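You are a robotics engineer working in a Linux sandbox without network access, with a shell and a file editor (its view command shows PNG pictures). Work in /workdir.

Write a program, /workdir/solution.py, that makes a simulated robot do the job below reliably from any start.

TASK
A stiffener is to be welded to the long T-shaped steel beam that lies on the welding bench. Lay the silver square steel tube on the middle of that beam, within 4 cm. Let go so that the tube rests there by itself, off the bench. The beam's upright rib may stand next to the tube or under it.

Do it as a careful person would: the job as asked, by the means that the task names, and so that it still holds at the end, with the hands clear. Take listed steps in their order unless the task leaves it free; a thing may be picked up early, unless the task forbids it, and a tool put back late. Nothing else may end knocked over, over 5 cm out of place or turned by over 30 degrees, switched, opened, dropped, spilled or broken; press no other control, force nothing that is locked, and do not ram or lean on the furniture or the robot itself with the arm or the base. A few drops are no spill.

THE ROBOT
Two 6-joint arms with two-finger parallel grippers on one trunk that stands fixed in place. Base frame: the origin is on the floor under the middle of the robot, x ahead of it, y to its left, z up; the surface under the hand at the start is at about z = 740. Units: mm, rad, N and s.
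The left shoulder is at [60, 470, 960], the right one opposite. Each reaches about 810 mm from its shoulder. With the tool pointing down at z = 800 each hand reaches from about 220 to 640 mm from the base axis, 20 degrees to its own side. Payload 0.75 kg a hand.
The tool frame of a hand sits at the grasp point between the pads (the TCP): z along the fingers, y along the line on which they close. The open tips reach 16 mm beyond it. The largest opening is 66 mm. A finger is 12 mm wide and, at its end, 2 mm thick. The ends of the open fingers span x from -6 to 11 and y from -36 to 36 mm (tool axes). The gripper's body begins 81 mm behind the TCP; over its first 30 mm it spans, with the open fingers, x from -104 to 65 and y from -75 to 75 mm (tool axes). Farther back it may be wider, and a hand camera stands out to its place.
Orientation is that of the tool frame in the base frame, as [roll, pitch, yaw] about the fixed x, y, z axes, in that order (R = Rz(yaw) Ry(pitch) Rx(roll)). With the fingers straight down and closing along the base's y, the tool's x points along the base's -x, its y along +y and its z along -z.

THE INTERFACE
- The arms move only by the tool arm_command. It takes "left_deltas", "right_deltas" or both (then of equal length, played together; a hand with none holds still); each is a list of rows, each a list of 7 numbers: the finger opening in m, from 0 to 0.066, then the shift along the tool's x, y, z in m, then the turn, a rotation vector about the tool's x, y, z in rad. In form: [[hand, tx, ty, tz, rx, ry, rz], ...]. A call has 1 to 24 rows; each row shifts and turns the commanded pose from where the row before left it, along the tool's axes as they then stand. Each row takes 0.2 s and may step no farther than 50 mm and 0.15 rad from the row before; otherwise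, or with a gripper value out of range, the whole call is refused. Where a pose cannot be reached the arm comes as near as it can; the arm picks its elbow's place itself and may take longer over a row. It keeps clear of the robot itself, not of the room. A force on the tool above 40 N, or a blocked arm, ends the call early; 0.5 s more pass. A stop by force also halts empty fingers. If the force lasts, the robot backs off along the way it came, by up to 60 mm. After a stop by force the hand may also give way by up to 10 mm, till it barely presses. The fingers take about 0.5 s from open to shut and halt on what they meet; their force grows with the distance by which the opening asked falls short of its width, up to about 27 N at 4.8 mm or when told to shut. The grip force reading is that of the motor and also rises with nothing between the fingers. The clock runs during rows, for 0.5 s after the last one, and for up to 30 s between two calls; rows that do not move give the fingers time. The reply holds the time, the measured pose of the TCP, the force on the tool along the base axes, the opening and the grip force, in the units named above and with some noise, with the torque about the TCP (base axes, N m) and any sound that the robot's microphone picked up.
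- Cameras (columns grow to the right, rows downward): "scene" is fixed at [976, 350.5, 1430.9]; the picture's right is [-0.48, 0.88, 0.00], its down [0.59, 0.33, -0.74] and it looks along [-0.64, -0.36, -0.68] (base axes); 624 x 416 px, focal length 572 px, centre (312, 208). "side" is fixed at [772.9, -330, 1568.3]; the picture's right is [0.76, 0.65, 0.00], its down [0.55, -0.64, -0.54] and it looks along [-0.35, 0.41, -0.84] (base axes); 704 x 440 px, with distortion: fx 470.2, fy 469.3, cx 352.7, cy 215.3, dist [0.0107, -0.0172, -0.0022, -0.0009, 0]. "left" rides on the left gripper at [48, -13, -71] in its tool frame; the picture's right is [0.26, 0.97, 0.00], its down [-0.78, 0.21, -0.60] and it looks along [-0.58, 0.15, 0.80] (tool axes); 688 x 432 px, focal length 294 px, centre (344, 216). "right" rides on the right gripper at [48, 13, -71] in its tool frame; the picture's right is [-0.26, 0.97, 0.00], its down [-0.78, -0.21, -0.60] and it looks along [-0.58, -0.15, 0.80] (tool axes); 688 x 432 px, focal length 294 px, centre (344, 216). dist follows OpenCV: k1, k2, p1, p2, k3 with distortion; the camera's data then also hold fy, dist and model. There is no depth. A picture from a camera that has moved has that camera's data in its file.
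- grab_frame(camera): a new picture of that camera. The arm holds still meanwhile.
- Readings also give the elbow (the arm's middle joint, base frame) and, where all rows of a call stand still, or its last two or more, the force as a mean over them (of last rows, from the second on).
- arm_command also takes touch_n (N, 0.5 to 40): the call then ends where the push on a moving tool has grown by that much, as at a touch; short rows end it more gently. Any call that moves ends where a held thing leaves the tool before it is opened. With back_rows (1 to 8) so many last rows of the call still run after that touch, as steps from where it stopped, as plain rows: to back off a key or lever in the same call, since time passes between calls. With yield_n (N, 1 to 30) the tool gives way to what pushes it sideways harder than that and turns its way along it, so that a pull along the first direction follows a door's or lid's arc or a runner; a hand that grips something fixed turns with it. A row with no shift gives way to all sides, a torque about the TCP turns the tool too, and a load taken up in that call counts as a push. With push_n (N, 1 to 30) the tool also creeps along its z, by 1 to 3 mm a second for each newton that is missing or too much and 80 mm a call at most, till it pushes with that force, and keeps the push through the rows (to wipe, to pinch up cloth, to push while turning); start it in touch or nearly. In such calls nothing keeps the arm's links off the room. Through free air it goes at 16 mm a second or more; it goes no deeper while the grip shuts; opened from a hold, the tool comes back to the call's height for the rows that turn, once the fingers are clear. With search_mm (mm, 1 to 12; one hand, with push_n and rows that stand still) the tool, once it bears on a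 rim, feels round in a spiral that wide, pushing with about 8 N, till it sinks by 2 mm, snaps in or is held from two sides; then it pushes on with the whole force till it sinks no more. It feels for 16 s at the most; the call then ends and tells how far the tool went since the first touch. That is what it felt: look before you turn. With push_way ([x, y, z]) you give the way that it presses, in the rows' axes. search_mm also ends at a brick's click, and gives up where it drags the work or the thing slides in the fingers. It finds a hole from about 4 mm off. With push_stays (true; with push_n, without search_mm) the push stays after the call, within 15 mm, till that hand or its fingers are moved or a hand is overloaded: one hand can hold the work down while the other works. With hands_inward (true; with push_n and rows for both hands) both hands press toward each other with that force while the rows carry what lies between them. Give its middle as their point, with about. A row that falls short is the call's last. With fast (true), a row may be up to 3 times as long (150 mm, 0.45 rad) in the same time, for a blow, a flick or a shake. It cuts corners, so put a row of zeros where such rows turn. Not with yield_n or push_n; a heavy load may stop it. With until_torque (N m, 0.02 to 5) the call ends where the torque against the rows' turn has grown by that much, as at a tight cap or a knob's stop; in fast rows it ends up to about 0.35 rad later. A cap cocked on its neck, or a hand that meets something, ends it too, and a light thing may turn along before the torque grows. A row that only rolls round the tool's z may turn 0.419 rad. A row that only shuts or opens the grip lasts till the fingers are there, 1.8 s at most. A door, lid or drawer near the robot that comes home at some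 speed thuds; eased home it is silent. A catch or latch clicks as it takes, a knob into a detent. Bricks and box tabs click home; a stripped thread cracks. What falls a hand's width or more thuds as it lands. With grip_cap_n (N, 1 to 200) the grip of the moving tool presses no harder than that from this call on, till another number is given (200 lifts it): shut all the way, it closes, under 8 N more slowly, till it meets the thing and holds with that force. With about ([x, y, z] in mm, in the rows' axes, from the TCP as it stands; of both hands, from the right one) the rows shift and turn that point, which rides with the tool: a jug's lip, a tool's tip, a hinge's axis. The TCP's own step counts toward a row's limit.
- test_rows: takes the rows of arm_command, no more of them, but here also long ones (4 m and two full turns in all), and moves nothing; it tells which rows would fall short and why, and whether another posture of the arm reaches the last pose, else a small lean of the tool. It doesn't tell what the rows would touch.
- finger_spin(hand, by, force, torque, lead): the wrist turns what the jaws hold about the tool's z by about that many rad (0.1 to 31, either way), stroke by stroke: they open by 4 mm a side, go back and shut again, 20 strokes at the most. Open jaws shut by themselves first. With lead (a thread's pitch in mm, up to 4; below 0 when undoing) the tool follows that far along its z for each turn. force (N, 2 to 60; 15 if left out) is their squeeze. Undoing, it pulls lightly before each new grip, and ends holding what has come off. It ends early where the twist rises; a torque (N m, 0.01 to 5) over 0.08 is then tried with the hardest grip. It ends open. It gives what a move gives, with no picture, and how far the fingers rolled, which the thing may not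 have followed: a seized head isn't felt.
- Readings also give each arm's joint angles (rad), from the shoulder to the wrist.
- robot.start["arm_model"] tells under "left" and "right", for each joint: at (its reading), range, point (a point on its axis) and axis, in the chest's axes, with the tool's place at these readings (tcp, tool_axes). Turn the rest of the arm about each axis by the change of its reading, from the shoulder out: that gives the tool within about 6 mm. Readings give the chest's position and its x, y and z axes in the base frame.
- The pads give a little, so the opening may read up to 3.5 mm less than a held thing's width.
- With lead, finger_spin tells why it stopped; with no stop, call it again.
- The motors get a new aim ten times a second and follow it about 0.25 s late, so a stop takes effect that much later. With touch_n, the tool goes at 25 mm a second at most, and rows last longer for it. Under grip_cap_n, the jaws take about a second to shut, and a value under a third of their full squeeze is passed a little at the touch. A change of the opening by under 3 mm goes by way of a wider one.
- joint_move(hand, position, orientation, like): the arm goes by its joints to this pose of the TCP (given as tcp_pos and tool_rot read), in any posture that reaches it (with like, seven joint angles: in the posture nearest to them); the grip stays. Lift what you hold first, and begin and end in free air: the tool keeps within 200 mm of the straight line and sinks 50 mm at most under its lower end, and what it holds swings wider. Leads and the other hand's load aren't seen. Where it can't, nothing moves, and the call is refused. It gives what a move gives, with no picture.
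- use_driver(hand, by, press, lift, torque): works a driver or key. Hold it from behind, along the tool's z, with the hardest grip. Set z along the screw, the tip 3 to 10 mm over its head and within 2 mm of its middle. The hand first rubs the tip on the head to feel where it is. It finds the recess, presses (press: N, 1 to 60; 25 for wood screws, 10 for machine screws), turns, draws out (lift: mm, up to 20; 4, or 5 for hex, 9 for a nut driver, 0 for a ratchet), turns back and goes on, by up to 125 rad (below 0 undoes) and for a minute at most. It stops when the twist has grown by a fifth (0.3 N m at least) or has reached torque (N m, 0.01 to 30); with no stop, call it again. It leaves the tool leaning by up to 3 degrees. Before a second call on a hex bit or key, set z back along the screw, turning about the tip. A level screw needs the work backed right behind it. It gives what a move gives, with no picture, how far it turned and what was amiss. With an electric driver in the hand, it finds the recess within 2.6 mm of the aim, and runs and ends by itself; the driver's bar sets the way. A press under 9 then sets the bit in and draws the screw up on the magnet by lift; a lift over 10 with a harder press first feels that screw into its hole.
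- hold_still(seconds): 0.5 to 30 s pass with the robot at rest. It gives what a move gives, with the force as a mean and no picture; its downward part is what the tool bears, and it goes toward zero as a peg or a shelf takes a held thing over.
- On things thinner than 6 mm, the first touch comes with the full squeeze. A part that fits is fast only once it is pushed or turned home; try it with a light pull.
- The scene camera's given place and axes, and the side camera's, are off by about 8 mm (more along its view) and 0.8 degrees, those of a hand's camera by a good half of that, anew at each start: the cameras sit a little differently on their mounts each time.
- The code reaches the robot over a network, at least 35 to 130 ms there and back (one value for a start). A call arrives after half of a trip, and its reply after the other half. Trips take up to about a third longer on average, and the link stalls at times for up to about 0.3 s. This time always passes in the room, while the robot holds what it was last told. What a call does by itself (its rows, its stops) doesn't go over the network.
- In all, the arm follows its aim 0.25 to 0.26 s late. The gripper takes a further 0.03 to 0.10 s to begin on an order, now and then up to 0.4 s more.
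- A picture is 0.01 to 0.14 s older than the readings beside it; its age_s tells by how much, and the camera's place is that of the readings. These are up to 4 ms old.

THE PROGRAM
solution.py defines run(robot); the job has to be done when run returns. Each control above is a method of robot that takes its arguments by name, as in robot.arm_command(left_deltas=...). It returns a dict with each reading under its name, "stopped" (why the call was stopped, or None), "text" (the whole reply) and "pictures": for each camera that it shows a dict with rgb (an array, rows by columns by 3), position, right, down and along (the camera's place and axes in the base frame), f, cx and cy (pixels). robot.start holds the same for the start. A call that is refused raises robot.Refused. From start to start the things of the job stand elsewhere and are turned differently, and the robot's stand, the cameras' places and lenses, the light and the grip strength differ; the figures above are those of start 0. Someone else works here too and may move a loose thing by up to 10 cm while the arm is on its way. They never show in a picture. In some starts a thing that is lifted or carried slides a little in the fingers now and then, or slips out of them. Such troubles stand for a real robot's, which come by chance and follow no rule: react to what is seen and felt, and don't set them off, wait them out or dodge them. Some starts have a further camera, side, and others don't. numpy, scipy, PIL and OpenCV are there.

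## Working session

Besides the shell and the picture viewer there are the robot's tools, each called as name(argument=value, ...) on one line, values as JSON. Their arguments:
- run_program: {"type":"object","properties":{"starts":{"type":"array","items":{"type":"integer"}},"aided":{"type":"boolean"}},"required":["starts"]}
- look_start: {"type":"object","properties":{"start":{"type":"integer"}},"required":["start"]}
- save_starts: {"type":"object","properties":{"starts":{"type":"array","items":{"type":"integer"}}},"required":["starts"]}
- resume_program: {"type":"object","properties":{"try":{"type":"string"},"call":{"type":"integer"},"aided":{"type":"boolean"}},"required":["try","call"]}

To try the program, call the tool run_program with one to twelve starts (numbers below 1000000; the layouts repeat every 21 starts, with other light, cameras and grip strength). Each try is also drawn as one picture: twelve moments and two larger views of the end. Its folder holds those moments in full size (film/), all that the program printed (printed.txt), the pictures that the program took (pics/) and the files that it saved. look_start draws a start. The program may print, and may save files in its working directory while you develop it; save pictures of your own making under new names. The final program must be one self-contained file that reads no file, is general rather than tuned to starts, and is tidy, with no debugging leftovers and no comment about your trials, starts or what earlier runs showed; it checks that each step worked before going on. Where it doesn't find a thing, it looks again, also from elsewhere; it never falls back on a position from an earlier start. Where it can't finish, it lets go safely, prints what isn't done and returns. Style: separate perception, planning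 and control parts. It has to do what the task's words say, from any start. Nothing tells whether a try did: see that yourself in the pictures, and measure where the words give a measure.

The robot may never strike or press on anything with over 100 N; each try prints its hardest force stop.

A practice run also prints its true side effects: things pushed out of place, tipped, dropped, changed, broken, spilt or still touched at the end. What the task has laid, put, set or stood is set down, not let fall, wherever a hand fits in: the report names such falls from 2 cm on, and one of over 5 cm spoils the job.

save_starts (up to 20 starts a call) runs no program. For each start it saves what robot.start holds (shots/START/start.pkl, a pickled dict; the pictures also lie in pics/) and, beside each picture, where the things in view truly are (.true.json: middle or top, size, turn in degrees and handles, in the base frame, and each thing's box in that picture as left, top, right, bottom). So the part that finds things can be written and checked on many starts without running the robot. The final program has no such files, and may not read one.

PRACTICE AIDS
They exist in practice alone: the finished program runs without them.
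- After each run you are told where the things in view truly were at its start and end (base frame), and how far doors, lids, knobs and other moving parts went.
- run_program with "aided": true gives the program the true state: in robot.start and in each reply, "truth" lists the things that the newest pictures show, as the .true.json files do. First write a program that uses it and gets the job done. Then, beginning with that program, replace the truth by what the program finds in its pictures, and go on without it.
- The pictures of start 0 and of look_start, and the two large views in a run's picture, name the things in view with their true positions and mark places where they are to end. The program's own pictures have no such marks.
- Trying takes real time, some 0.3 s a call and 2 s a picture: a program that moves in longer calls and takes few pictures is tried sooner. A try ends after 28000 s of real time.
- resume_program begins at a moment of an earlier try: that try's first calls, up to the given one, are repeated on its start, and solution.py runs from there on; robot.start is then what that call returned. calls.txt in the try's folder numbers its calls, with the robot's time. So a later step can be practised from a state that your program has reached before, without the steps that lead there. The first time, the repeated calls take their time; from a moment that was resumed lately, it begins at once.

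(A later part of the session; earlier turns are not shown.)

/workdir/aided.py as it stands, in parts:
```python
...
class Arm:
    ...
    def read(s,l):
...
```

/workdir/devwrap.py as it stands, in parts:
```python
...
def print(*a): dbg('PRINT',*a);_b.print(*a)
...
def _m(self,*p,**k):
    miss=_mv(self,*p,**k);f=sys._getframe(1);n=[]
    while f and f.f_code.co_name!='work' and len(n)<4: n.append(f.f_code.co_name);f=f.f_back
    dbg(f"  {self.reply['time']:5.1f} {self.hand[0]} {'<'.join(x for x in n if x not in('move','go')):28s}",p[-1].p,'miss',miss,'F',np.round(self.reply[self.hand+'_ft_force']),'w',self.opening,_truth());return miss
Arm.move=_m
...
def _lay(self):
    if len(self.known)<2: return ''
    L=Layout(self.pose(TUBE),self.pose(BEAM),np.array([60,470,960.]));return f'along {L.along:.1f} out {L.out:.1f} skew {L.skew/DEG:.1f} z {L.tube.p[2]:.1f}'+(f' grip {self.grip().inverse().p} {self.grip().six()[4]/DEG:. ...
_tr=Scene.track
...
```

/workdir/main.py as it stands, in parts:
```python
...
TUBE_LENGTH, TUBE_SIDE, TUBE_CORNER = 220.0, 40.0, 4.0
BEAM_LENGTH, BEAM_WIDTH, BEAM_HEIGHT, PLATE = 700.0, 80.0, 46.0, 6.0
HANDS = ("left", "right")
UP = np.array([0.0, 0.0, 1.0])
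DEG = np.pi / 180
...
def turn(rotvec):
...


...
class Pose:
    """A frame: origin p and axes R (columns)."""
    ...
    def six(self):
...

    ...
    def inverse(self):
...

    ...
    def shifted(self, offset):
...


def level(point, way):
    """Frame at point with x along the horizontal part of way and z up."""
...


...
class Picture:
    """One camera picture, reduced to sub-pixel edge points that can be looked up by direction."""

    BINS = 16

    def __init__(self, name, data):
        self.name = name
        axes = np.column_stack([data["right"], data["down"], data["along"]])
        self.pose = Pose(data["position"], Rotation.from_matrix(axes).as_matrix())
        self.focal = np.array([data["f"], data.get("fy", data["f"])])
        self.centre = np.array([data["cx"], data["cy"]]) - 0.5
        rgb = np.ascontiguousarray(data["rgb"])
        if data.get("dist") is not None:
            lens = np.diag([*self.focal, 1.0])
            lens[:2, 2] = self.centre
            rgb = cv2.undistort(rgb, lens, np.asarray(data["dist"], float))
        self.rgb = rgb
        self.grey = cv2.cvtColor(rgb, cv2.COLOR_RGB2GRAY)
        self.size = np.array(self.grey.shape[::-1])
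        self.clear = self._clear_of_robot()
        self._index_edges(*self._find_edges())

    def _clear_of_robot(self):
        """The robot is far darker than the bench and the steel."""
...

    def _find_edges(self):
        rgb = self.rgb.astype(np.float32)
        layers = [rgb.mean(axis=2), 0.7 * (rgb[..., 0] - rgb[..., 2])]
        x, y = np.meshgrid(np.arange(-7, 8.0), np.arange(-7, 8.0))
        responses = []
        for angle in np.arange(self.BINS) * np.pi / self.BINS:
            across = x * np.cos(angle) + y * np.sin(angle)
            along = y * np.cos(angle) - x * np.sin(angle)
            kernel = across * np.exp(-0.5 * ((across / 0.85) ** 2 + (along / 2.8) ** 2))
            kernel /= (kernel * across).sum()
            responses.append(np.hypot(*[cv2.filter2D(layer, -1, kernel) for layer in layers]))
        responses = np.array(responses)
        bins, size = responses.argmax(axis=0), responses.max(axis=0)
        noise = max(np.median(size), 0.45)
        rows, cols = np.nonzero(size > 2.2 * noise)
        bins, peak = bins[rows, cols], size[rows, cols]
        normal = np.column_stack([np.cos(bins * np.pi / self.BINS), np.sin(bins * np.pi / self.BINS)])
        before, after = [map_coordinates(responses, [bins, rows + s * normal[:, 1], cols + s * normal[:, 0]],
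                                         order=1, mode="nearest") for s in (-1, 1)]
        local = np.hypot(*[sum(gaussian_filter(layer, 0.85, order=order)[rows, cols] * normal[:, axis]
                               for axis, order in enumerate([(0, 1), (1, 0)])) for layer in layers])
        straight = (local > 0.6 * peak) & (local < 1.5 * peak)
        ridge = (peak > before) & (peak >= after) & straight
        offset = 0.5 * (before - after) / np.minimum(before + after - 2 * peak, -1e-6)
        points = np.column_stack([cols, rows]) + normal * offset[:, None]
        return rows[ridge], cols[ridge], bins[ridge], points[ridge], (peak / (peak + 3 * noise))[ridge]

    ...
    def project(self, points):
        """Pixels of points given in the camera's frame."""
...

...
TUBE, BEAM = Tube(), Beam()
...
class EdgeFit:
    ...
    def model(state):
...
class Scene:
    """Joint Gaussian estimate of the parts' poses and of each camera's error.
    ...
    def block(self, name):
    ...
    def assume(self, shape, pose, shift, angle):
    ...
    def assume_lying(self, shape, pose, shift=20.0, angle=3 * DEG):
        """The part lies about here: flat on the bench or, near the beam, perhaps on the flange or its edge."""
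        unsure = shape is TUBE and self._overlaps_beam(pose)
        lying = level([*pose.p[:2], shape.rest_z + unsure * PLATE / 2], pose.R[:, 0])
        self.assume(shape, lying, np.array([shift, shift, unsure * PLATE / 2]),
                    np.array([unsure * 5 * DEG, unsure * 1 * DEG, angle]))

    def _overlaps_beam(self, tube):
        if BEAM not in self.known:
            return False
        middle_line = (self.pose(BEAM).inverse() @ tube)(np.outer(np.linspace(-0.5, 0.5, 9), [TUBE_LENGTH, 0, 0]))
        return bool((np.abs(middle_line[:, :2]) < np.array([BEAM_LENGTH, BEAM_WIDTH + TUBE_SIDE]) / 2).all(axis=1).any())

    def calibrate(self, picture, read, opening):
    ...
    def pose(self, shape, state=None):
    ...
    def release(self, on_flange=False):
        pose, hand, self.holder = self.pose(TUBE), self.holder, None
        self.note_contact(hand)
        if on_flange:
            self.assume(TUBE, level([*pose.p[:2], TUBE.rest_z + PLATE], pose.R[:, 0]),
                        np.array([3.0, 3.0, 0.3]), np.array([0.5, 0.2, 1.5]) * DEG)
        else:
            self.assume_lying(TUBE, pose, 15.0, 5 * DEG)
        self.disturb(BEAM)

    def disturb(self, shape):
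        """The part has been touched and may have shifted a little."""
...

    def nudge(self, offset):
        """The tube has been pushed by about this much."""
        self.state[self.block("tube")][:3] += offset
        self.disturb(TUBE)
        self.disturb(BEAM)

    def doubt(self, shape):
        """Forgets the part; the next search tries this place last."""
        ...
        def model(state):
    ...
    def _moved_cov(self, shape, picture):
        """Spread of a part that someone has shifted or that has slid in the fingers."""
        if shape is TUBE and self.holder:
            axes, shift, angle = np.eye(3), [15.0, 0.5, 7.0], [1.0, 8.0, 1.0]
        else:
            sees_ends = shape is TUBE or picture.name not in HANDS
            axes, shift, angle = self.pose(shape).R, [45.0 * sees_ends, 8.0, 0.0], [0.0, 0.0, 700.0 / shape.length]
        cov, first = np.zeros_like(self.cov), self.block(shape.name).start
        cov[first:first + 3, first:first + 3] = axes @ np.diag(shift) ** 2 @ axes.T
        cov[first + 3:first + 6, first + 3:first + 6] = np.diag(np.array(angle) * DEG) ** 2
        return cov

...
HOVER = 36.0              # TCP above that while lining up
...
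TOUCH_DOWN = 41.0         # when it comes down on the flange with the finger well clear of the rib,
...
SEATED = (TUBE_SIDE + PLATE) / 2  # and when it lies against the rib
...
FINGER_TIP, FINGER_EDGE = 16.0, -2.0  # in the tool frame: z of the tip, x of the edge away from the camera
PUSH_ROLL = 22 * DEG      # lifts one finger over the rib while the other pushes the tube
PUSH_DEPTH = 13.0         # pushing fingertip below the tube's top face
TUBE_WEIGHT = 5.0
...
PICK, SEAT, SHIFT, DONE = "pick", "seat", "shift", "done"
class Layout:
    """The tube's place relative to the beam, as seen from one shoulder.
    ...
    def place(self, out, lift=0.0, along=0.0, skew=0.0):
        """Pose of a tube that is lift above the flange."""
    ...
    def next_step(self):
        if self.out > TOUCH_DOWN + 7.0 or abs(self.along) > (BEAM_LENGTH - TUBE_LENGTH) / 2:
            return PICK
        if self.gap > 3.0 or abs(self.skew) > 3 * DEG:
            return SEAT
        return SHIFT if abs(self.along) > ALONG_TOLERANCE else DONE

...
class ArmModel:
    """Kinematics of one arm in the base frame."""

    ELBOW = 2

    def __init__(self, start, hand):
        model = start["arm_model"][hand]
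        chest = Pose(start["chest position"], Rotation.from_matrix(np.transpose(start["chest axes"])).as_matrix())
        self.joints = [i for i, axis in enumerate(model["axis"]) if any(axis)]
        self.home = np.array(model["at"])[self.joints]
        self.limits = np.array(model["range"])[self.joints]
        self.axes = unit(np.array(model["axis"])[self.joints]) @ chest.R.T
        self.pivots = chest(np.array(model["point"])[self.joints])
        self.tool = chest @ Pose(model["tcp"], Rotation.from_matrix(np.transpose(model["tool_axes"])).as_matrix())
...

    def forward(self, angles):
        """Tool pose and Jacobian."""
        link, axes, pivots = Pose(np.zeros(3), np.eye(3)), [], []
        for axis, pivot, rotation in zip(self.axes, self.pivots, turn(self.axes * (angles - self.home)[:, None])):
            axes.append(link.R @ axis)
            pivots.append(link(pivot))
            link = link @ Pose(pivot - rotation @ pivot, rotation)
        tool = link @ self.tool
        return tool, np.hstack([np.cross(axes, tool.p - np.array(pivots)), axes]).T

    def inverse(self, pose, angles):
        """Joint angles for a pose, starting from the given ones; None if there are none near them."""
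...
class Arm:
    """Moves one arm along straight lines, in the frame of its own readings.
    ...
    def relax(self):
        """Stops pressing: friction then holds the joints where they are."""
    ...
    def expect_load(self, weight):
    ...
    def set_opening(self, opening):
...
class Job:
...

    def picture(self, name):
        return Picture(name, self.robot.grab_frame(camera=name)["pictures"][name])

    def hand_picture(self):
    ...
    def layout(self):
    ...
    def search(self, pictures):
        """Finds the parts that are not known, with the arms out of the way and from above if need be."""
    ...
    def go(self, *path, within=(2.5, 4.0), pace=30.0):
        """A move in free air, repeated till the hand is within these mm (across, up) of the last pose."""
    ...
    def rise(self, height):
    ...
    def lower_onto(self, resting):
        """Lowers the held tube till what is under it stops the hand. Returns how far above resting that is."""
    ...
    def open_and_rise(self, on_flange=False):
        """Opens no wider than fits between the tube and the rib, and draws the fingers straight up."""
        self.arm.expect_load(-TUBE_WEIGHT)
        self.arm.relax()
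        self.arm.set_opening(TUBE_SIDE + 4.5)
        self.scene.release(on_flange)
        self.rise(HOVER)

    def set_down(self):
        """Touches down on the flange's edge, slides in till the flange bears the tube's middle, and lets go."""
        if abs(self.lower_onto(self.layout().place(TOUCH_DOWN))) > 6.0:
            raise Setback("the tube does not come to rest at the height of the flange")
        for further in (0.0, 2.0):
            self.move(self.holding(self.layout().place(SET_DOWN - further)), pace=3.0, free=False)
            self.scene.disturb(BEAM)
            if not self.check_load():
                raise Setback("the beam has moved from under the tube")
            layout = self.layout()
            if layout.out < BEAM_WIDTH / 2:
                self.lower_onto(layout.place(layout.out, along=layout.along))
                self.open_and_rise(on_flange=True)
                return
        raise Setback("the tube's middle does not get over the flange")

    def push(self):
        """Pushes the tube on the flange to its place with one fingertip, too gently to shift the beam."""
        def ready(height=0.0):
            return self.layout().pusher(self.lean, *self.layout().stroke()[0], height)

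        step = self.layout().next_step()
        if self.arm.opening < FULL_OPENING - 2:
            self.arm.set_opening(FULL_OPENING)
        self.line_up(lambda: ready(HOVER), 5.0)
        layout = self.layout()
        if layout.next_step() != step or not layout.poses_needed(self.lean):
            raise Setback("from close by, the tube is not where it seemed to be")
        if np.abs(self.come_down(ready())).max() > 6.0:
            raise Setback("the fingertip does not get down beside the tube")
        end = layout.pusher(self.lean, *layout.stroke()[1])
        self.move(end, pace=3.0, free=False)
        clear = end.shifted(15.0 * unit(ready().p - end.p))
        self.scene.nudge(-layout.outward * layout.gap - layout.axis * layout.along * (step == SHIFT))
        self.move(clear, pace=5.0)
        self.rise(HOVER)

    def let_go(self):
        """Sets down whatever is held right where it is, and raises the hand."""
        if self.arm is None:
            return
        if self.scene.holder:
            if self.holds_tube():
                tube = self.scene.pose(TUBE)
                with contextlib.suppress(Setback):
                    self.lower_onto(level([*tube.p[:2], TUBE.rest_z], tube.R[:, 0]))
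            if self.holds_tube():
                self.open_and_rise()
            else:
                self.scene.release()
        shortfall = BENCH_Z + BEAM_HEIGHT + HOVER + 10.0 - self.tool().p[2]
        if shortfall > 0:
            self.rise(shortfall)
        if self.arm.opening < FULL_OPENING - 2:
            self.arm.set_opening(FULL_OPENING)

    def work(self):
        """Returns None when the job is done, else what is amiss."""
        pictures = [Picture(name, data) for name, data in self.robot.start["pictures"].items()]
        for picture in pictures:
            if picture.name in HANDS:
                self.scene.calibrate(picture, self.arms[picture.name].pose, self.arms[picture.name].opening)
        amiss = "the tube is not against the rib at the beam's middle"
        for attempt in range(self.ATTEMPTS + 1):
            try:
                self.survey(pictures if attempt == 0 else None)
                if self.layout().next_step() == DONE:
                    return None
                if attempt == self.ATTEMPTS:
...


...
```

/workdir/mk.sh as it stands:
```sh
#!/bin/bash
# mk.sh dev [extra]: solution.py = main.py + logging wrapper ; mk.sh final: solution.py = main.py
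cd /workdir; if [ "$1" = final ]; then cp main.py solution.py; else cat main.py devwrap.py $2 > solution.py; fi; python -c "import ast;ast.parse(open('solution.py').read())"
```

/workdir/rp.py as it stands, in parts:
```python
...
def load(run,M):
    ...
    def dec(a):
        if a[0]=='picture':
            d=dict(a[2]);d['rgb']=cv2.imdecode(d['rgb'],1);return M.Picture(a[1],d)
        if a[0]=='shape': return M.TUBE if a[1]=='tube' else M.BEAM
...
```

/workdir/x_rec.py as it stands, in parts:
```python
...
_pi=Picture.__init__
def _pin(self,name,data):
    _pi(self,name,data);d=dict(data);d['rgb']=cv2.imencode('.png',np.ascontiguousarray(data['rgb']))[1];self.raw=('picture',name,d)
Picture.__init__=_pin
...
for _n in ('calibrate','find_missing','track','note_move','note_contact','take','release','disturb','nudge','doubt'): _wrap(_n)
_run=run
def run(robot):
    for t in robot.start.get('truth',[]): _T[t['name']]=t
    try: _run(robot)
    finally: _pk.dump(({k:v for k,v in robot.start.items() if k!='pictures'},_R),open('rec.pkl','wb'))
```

View /tmp/m.png

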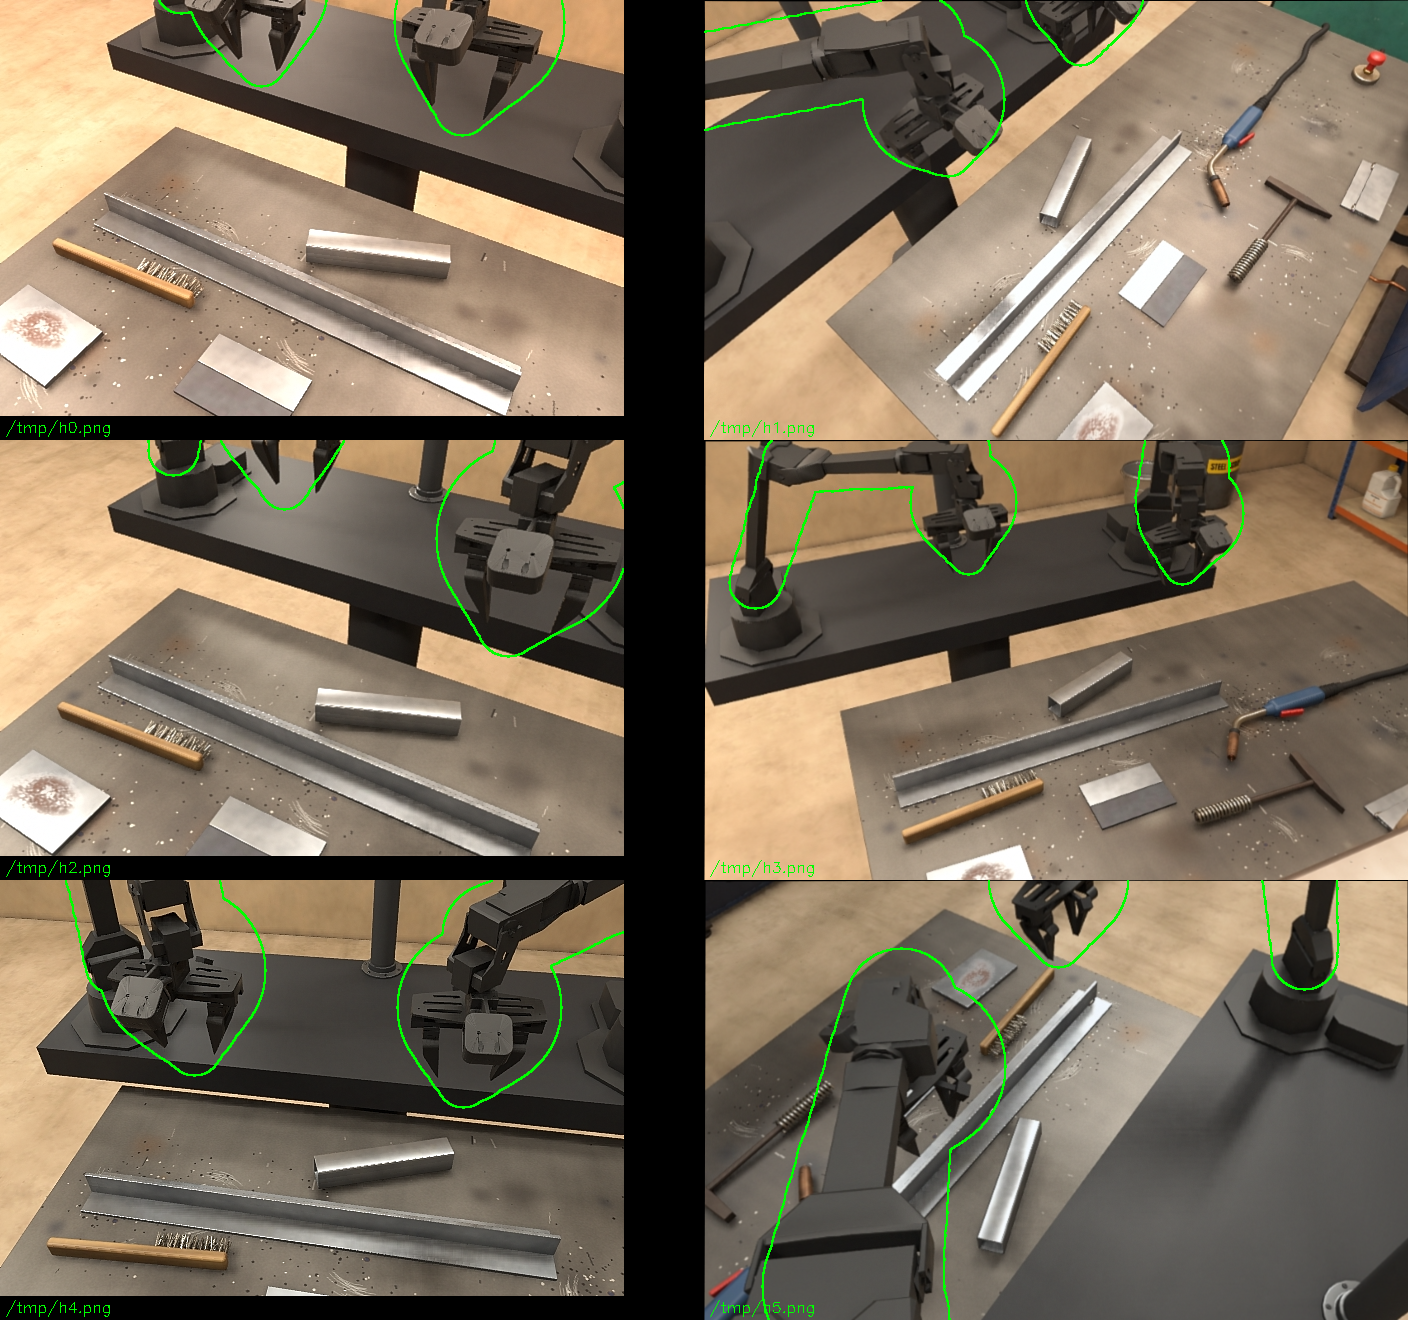

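```bash
cd /workdir && cat > rel.py <<'EOF'
import re,sys
for f in sys.argv[1:]:
    L=open(f+'/out.txt').read().split('\n');prev=None;grip=None;est=None
    for i,l in enumerate(L):
        m=re.search(r"out (\S+) skew.*grip \[\s*(\S+)\s+(\S+)\s+(\S+)\s*\] (\S+)",l)
        if m: grip=m[4],m[5];est=m[1]
        m=re.search(r"T \[(-?\d+), (-?\d+), (\d+)\] (\S+) (\S+) B \[(-?\d+), (-?\d+)\]",l)
        if not m: continue
        cur=(int(m[1]),int(m[6]),int(m[5]),int(m[3]))
        if 'rise<open_and_rise' in l and prev and 'lower_onto<set' in pl:
            print(f[-9:],l[8],'grip',grip,'est',est,'out',prev[1]-prev[0],'->',cur[1]-cur[0],'beam',cur[1]-prev[1],'tube',cur[0]-prev[0],'tilt',prev[2],cur[2],'z',prev[3],re.search(r'miss \[.*?\]',l)[0])
        prev=cur;pl=l
EOF
python rel.py runs/009* runs/010* runs/012* runs/014*
```

```text
_start104 r grip ('17.', '10.7') est 36.0 out 34 -> 38 beam 3 tube -1 tilt 0 0 z 766 miss [ 0.8 -0.5  1.8]
_start107 l grip ('15.7', '14.9') est 37.1 out 35 -> 48 beam 2 tube -11 tilt 0 23 z 766 miss [-0.3  0.7 -1.6]
_start107 l grip ('18.1', '14.3') est 37.6 out 35 -> 35 beam 0 tube 0 tilt 0 0 z 766 miss [0.6 2.4 1.3]
4_start40 r grip ('28.8', '13.4') est 31.4 out 28 -> 31 beam 2 tube -1 tilt 0 0 z 766 miss [0.2 0.5 2.3]
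4_start41 r grip ('24.1', '12.2') est 34.1 out 31 -> 33 beam 2 tube 0 tilt 0 0 z 766 miss [-0.2 -0.2  2.6]
4_start42 l grip ('17.9', '15.0') est 35.2 out 33 -> 37 beam 3 tube -1 tilt 1 0 z 766 miss [ 0.2 -0.2 -5.3]
4_start43 l grip ('16.9', '10.7') est 37.0 out 34 -> 38 beam 2 tube -2 tilt 0 0 z 766 miss [-0.8 -0.7 -1.9]
4_start44 l grip ('25.1', '13.5') est 34.3 out 32 -> 37 beam 2 tube -3 tilt 1 0 z 766 miss [ 0.3 -1.4  2.4]
4_start45 l grip ('16.4', '19.4') est 38.8 out 36 -> 40 beam 3 tube -1 tilt 0 0 z 766 miss [-2.2  0.9  1.6]
4_start46 l grip ('18.2', '10.5') est 35.9 out 34 -> 37 beam 1 tube -2 tilt 1 0 z 766 miss [-0.4  0.9 -1.4]
4_start47 r grip ('16.7', '10.8') est 36.0 out 34 -> 38 beam 3 tube -1 tilt 1 0 z 766 miss [0.3 1.4 1.2]
4_start48 l grip ('18.3', '18.6') est 36.5 out 34 -> 37 beam 3 tube 0 tilt 0 0 z 766 miss [ 0.2  0.4 -2. ]
```

```bash
cd /workdir && for n in 40 41 44; do echo == $n; grep -E "grip|come_down<pick|carry|set_down" runs/014_start$n/out.txt | grep -v "track s" | sed -E 's/track (\w+) (\w+) .* along/\1 \2 along/' | cut -c1-190; done
```

```text
== 40
   30.9 r come_down<pick               [293.1  47.5 790.2] miss [-0.9  1.7 -1.1] F [0. 4. 4.] w 66.1 T [290, 50, 760] -70 0 B [410, -50] -90
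   32.1 r come_down<pick               [293.1  47.5 780.2] miss [-0.   0.8  0.4] F [0. 3. 5.] w 66.1 T [290, 50, 760] -70 0 B [410, -50] -90
   35.7 r carry                        [294.5  48.  799.4] miss [ 0.4 -1.2 -2.3] F [ -0.   2. -15.] w 40.0 T [293, 49, 773] -70 2 B [410, -50] -90
   right still along 98.2 out 116.4 skew 19.7 z 773.0 grip [-0.7 -0.1 23.2] 10.8
   39.7 r carry                        [328.4 -51.7 803.3] miss [0.1 1.4 3.7] F [ 12.  16. -12.] w 39.5 T [328, -48, 778] -90 0 B [410, -50] -90
   right still along 2.0 out 83.4 skew -0.9 z 779.4 grip [ 1.3 -0.6 28.3] 11.9
   46.1 r move_over_flange<carry       [372.2 -52.5 806.4] miss [ 0.1 -1.   0.8] F [-13. -14.  -2.] w 39.5 T [372, -51, 778] -89 1 B [410, -50] -90
   right still along 1.3 out 38.5 skew -0.1 z 780.2 grip [ 4.9 -0.6 28.6] 12.5
   50.2 r lower_onto<set_down          [371.4 -55.  786.1] miss [2.8 3.3 8.9] F [ 4.  5. 13.] w 39.5 T [374, -49, 766] -89 0 B [410, -50] -90
   51.4 r set_down                     [379.4 -55.  793.1] miss [-0.   2.2  2. ] F [-14. -14.  -1.] w 39.5 T [380, -50, 766] -89 0 B [410, -50] -90
   right still along 1.6 out 31.4 skew 0.1 z 767.8 grip [ 6.  -0.6 28.8] 13.4
   54.5 r lower_onto<set_down          [381.3 -53.7 785.8] miss [0.6 2.2 9.4] F [-0.  1. 15.] w 39.5 T [382, -48, 766] -89 0 B [410, -50] -90
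== 41
   31.1 r come_down<pick               [294.3  43.5 795.4] miss [-0.6  0.4 -2.1] F [3. 3. 5.] w 65.9 T [290, 50, 760] -70 0 B [410, -50] -90
   32.2 r come_down<pick               [294.3  43.5 785.4] miss [-0.8  0.2  0.8] F [2. 3. 4.] w 65.9 T [290, 50, 760] -70 0 B [410, -50] -90
   36.0 r carry                        [294.8  43.2 804.7] miss [-1.1  1.4 -0.8] F [  0.  -1. -14.] w 39.8 T [291, 51, 778] -70 0 B [410, -50] -90
   right still along 102.1 out 119.3 skew 20.2 z 777.9 grip [ 0.9 -0.  19.7] 10.2
   40.1 r carry                        [329.  -58.2 804.9] miss [0.2 0.9 4.4] F [ 12.  16. -12.] w 39.8 T [326, -50, 785] -89 2 B [410, -50] -90
   40.9 r carry                        [329.  -58.2 804.9] miss [-0.9 -1.6 -0.1] F [-12. -14.  -2.] w 39.7 T [325, -54, 776] -89 1 B [410, -50] -90
   right still along 1.4 out 85.7 skew 1.2 z 776.7 grip [ 4.3 -0.1 23.8] 11.3
   47.5 r move_over_flange<carry       [373.4 -61.9 806.6] miss [ 0.   1.1 -1.1] F [-12. -13.  -2.] w 40.1 T [371, -55, 777] -90 0 B [410, -50] -90
   right still along 1.7 out 39.6 skew -0.1 z 777.5 grip [ 7.2 -0.1 24.1] 11.7
   51.0 r lower_onto<set_down          [373.3 -63.7 786.8] miss [1.7 2.7 7.9] F [ 4.  6. 11.] w 40.1 T [371, -55, 766] -90 0 B [410, -50] -90
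   52.2 r set_down                     [381.3 -63.7 793.8] miss [-1.1  1.1  1. ] F [-14. -15.  -1.] w 40.1 T [377, -57, 766] -90 0 B [410, -50] -90
   right still along -3.8 out 34.1 skew 0.1 z 767.3 grip [ 4.4 -0.1 24.1] 12.2
   55.4 r lower_onto<set_down          [381.1 -63.6 786.5] miss [1.9 2.4 8.1] F [ 3.  3. 12.] w 40.1 T [379, -55, 766] -90 0 B [410, -50] -90
== 44
   31.7 l come_down<pick               [342.5 102.1 787.4] miss [-1.2  1.7 -1.9] F [ 3. -4.  6.] w 66.1 T [340, 100, 760] -70 0 B [460, 0] -90
   32.9 l come_down<pick               [342.5 102.1 777.4] miss [ 0.8 -1.1 -0.5] F [-10.  12.   5.] w 66.1 T [340, 100, 760] -70 0 B [460, 0] -90
   36.8 l carry                        [343.5 101.2 795.9] miss [-0.  -0.9  0.3] F [  7.  -8. -15.] w 39.9 T [341, 100, 780] -70 0 B [460, 0] -90
   left still along 99.6 out 119.3 skew 19.9 z 780.3 grip [-0.9  0.1 18.9] 14.3
   41.2 l carry                        [377.7   0.9 795. ] miss [-0.   4.6 -2.2] F [-15.  21.  -2.] w 39.9 T [377, 6, 776] -90 1 B [460, 0] -90
   left still along 4.9 out 85.5 skew -0.0 z 778.4 grip [-1.5  0.1 18.8] 14.2
   46.9 l move_over_flange<carry       [422.8   1.1 793.4] miss [-2.2 -2.2 -1.7] F [-21.  24.  -2.] w 39.4 T [419, 0, 772] -90 0 B [460, 0] -90
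   left still along -1.5 out 43.2 skew -0.2 z 775.6 grip [-1.5  0.2 20.7] 14.3
   50.2 l lower_onto<set_down          [423.1   0.7 774.9] miss [ 2.4 -3.7 10.1] F [-3.  1.  8.] w 39.7 T [424, -3, 766] -90 1 B [460, 0] -90
   51.5 l set_down                     [431.1   0.7 781.9] miss [-1.5 -2.4  3.3] F [-25.  26.   2.] w 39.9 T [428, -1, 766] -90 0 B [460, 0] -90
   left still along -3.6 out 34.3 skew -0.7 z 765.0 grip [ 0.5  0.7 25.1] 13.5
   55.1 l lower_onto<set_down          [430.   -1.7 779.4] miss [ 0.  -0.5  5.9] F [-1.  2.  1.] w 39.9 T [428, -2, 766] -89 1 B [460, 0] -90
```

```bash
cd /workdir && cat > /tmp/p.py <<'EOF'
s=open('main.py').read()
def rep(a,b,n=1):
    global s
    assert s.count(a)==n,(a,s.count(a))
    s=s.replace(a,b)
rep('''    """One camera picture, reduced to sub-pixel edge points that can be looked up by direction."""

    BINS = 16

    def __init__(self, name, data):
''','''    """One camera picture, reduced to sub-pixel edge points that can be looked up by direction.

    balls are rows of centre and radius that enclose the arms.
    """

    BINS = 16

    def __init__(self, name, data, balls):
''')
rep('''        self.clear = self._clear_of_robot()
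''','''        self.clear = self._clear_of_robot()
        if name not in HANDS:
            self.clear &= self._clear_of_balls(balls)
''')
rep('''    def _find_edges(self):
''','''    def _clear_of_balls(self, balls):
        covered, centres = np.zeros(self.grey.shape, np.uint8), self.pose.inverse()(balls[:, :3])
        for pixel, depth, radius in zip(self.project(centres), centres[:, 2], balls[:, 3]):
            if depth > 2 * radius:
                cv2.circle(covered, tuple(map(int, pixel)), int(radius * self.focal[0] / depth), 1, -1)
        return covered == 0

    def _find_edges(self):
''')
rep('''        unsure = shape is TUBE and self._overlaps_beam(pose)
''','''        unsure = shape is TUBE and self.overlaps_beam(pose)
''')
rep('''    def _overlaps_beam(self, tube):
        if BEAM not in self.known:
            return False
        middle_line = (self.pose(BEAM).inverse() @ tube)(np.outer(np.linspace(-0.5, 0.5, 9), [TUBE_LENGTH, 0, 0]))
        return bool((np.abs(middle_line[:, :2]) < np.array([BEAM_LENGTH, BEAM_WIDTH + TUBE_SIDE]) / 2).all(axis=1).any())
''','''    def assume_on_flange(self, tube):
        """The hand has left the tube about here, and may have shifted the beam in doing so."""
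        self.assume(TUBE, level([*tube.p[:2], TUBE.rest_z + PLATE], tube.R[:, 0]),
                    np.array([3.0, 3.0, 0.3]), np.array([0.5, 0.2, 1.5]) * DEG)
        self.disturb(BEAM)

    def overlaps_beam(self, tube):
        if BEAM not in self.known:
            return False
        middle_line = (self.pose(BEAM).inverse() @ tube)(np.outer(np.linspace(-0.5, 0.5, 9), [TUBE_LENGTH, 0, 0]))
        reach = np.array([BEAM_LENGTH, BEAM_WIDTH + TUBE_SIDE]) / 2
        return bool((np.abs(middle_line[:, :2]) < reach).all(axis=1).any())
''')
rep('''        if on_flange:
            self.assume(TUBE, level([*pose.p[:2], TUBE.rest_z + PLATE], pose.R[:, 0]),
                        np.array([3.0, 3.0, 0.3]), np.array([0.5, 0.2, 1.5]) * DEG)
        else:
            self.assume_lying(TUBE, pose, 15.0, 5 * DEG)
        self.disturb(BEAM)
''','''        if on_flange:
            self.assume_on_flange(pose)
        else:
            self.assume_lying(TUBE, pose, 15.0, 5 * DEG)
            self.disturb(BEAM)
''')
rep('''    def nudge(self, offset):
        """The tube has been pushed by about this much."""
        self.state[self.block("tube")][:3] += offset
        self.disturb(TUBE)
        self.disturb(BEAM)

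''','')
rep('''        """Spread of a part that someone has shifted or that has slid in the fingers."""
''','''        """Spread of a part that someone has shifted, that has slid in the fingers or tipped off the flange."""
''')
rep('''            axes, shift, angle = self.pose(shape).R, [45.0 * sees_ends, 8.0, 0.0], [0.0, 0.0, 700.0 / shape.length]
''','''            may_tip = shape is TUBE and self.overlaps_beam(self.pose(TUBE))
            axes = level(np.zeros(3), self.pose(shape).R[:, 0]).R
            shift, angle = [45.0 * sees_ends, 8.0, 2.0 * may_tip], [12.0 * may_tip, 0.0, 700.0 / shape.length]
''')
rep('''        self.scene.nudge(-layout.outward * layout.gap - layout.axis * layout.along * (step == SHIFT))
''','''        self.scene.assume_on_flange(layout.place(SEATED, along=0.0 if step == SHIFT else layout.along))
''')
rep('''    def forward(self, angles):
        """Tool pose and Jacobian."""
        link, axes, pivots = Pose(np.zeros(3), np.eye(3)), [], []
        for axis, pivot, rotation in zip(self.axes, self.pivots, turn(self.axes * (angles - self.home)[:, None])):
            axes.append(link.R @ axis)
            pivots.append(link(pivot))
            link = link @ Pose(pivot - rotation @ pivot, rotation)
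        tool = link @ self.tool
        return tool, np.hstack([np.cross(axes, tool.p - np.array(pivots)), axes]).T
''','''    def _chain(self, angles):
        link, axes, pivots = Pose(np.zeros(3), np.eye(3)), [], []
        for axis, pivot, rotation in zip(self.axes, self.pivots, turn(self.axes * (angles - self.home)[:, None])):
            axes.append(link.R @ axis)
            pivots.append(link(pivot))
            link = link @ Pose(pivot - rotation @ pivot, rotation)
        return link @ self.tool, np.array(axes), np.array(pivots)

    def forward(self, angles):
        """Tool pose and Jacobian."""
        tool, axes, pivots = self._chain(angles)
        return tool, np.hstack([np.cross(axes, tool.p - pivots), axes]).T

    def balls(self, angles):
        """Rows of centre and radius that together enclose the arm."""
        tool, _, pivots = self._chain(angles)
        centres = np.vstack([pivots[1:], tool(np.array([[0, 0, -105.0], [0, 0, 0]]))])
        joints = np.column_stack([centres, self.RADII])
        return np.linspace(joints[:-1], joints[1:], 12).reshape(-1, 4)
''')
rep('''    ELBOW = 2
''','''    ELBOW = 2
    RADII = (55.0, 52.0, 45.0, 50.0, 45.0, 85.0, 35.0)  # at the joints from the shoulder on, the gripper, the TCP
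''')
rep('''    def picture(self, name):
        return Picture(name, self.robot.grab_frame(camera=name)["pictures"][name])
''','''    def picture(self, name, reply=None):
        data = (reply or self.robot.grab_frame(camera=name))["pictures"][name]
        return Picture(name, data, np.vstack([arm.model.balls(arm.angles) for arm in self.arms.values()]))
''')
rep('''        pictures = [Picture(name, data) for name, data in self.robot.start["pictures"].items()]
''','''        pictures = [self.picture(name, self.robot.start) for name in self.robot.start["pictures"]]
''')
rep('''        """Opens no wider than fits between the tube and the rib, and draws the fingers straight up."""
        self.arm.expect_load(-TUBE_WEIGHT)
        self.arm.relax()
        self.arm.set_opening(TUBE_SIDE + 4.5)
        self.scene.release(on_flange)
        self.rise(HOVER)
''','''        """Opens just enough and draws the fingers out. They follow their taper toward the rib as they rise, so
        that the inner one cannot drag the tube off the flange."""
        self.arm.expect_load(-TUBE_WEIGHT)
        self.arm.relax()
        self.arm.set_opening(self.arm.opening + 3.7)
        self.scene.release(on_flange)
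        drawn = self.tool().shifted(20.0 * (UP - RELEASE_SLANT * self.layout().outward))
        self.go(drawn, drawn.shifted(UP * (HOVER - 20.0)), within=(8.0, 10.0), pace=4.0)
''')
rep('''PUSH_ROLL = 22''','''RELEASE_SLANT = 0.6       # mm toward the rib for each mm that the opened fingers rise
PUSH_ROLL = 22''')
rep('''.place(TOUCH_DOWN))) > 6.0:''','''.place(TOUCH_DOWN))) > 9.0:''')
rep('''                with contextlib.suppress(Setback):
                    self.lower_onto(level([*tube.p[:2], TUBE.rest_z], tube.R[:, 0]))
''','''                height = TUBE.rest_z + PLATE * self.scene.overlaps_beam(tube)
                with contextlib.suppress(Setback):
                    self.lower_onto(level([*tube.p[:2], height], tube.R[:, 0]))
''')
open('main.py','w').write(s)
s=open('x_rec.py').read()
rep('''def _pin(self,name,data):
    _pi(self,name,data);''','''def _pin(self,name,data,balls):
    _pi(self,name,data,balls);''')
rep("('picture',name,d)","('picture',name,d,balls)")
rep("'nudge'","'assume_on_flange'")
rep('''_run=run
''','''_A=[];_am=Arm.move
def _am2(self,*p,**k):
    before=self.angles.copy(),self.command.copy(),self.sag.copy();_C.clear();miss=_am(self,*p,**k)
    _A.append(dict(hand=self.hand,before=before,angles=self.angles.copy(),command=self.command.copy(),sent=list(_C),F=self.reply[self.hand+'_ft_force'],tq=self.reply[self.hand+'_wrist_torque'],stopped=self.stopped,free=k.get('free',True),w=self.opening,miss=miss,goal=self.model.inverse(p[-1],self.angles),pace=k.get('pace',30)));return miss
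Arm.move=_am2
_C=[];_st=Arm._steps
def _st2(self,a,b): _C.append(b.copy());return _st(self,a,b)
Arm._steps=_st2
_run=run
''')
rep("if k!='pictures'},_R),open('rec.pkl','wb'))","if k!='pictures'},_R),open('rec.pkl','wb'));_pk.dump(_A,open('arm.pkl','wb'))")
open('x_rec.py','w').write(s)
s=open('rp.py').read()
rep("M.Picture(a[1],d)","M.Picture(a[1],d,a[3] if len(a)>3 else np.zeros((0,4)))")
open('rp.py','w').write(s)
s=open('devwrap.py').read()
rep("f=sys._getframe(1);n=[]","f=sys._getframe(1);n=[]")
rep("if x not in('move','go')","if x not in('move','go','_am2')")
rep("z {L.tube.p[2]:.1f}'","z {L.tube.p[2]:.1f} roll {(self.pose(TUBE).six()[3]/DEG+45)%90-45:.0f}'")
open('devwrap.py','w').write(s)
EOF
python /tmp/p.py && cat > t5.py <<'EOF'
import rp,main as M,numpy as np,sys
start,calls=rp.load('runs/014_start107',M);S=M.Scene(start);n=0
for name,a,k,stack,T in calls:
    if name=='nudge': break
    if name=='release' : n+=1
    if name=='take' and n: break
    r=getattr(S,name)(*a,**k)
    if name=='track' and n and a[0].name=='left':
        L=M.Layout(S.pose(M.TUBE),S.pose(M.BEAM),np.array([60,470,960.]));t=T['box tube']
        print(r,stack[:2],round(L.along,1),round(L.out,1),S.pose(M.TUBE).six()[2],S.pose(M.TUBE).six()[3:]/M.DEG,'true',t['centre'],t['tilt'],T['tee beam']['centre'])
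EOF
OMP_NUM_THREADS=1 python t5.py
```

```text
still ['expect_still', 'line_up'] -14.4 51.9 764.5839903129514 [-5.3 -0.  90.1] true [415.0, -7.0, 765.0] 21 [462.0, -1.0, 763.0]
still ['expect_still', 'line_up'] -14.5 49.6 762.24933969133 [-14.5  -0.   89.7] true [415.0, -7.0, 765.0] 21 [462.0, -1.0, 763.0]
still ['survey', 'work'] -14.3 48.0 762.3381138487739 [-19.8   0.1  89.7] true [415.0, -7.0, 765.0] 21 [462.0, -1.0, 763.0]
still ['expect_still', 'line_up'] -16.9 47.7 761.6938551829661 [-21.7   0.1  89.7] true [415.0, -7.0, 765.0] 21 [462.0, -1.0, 763.0]
still ['expect_still', 'line_up'] -14.4 47.6 762.3163573691346 [-22.5   0.1  90. ] true [415.0, -7.0, 765.0] 21 [462.0, -1.0, 763.0]
still ['expect_still', 'pick'] -13.6 47.7 762.7575651354202 [-22.3   0.1  90. ] true [415.0, -7.0, 765.0] 21 [462.0, -1.0, 763.0]
```

```bash
cd /workdir && sed -i 's/if self.out > TOUCH_DOWN + 7.0 or/if self.out > TOUCH_DOWN + 3.0 or/' main.py && sed -i "s/'rise<open_and_rise' in l/'open_and_rise' in l/" rel.py && ./mk.sh dev x_rec.py
```

```text
(no output)
```

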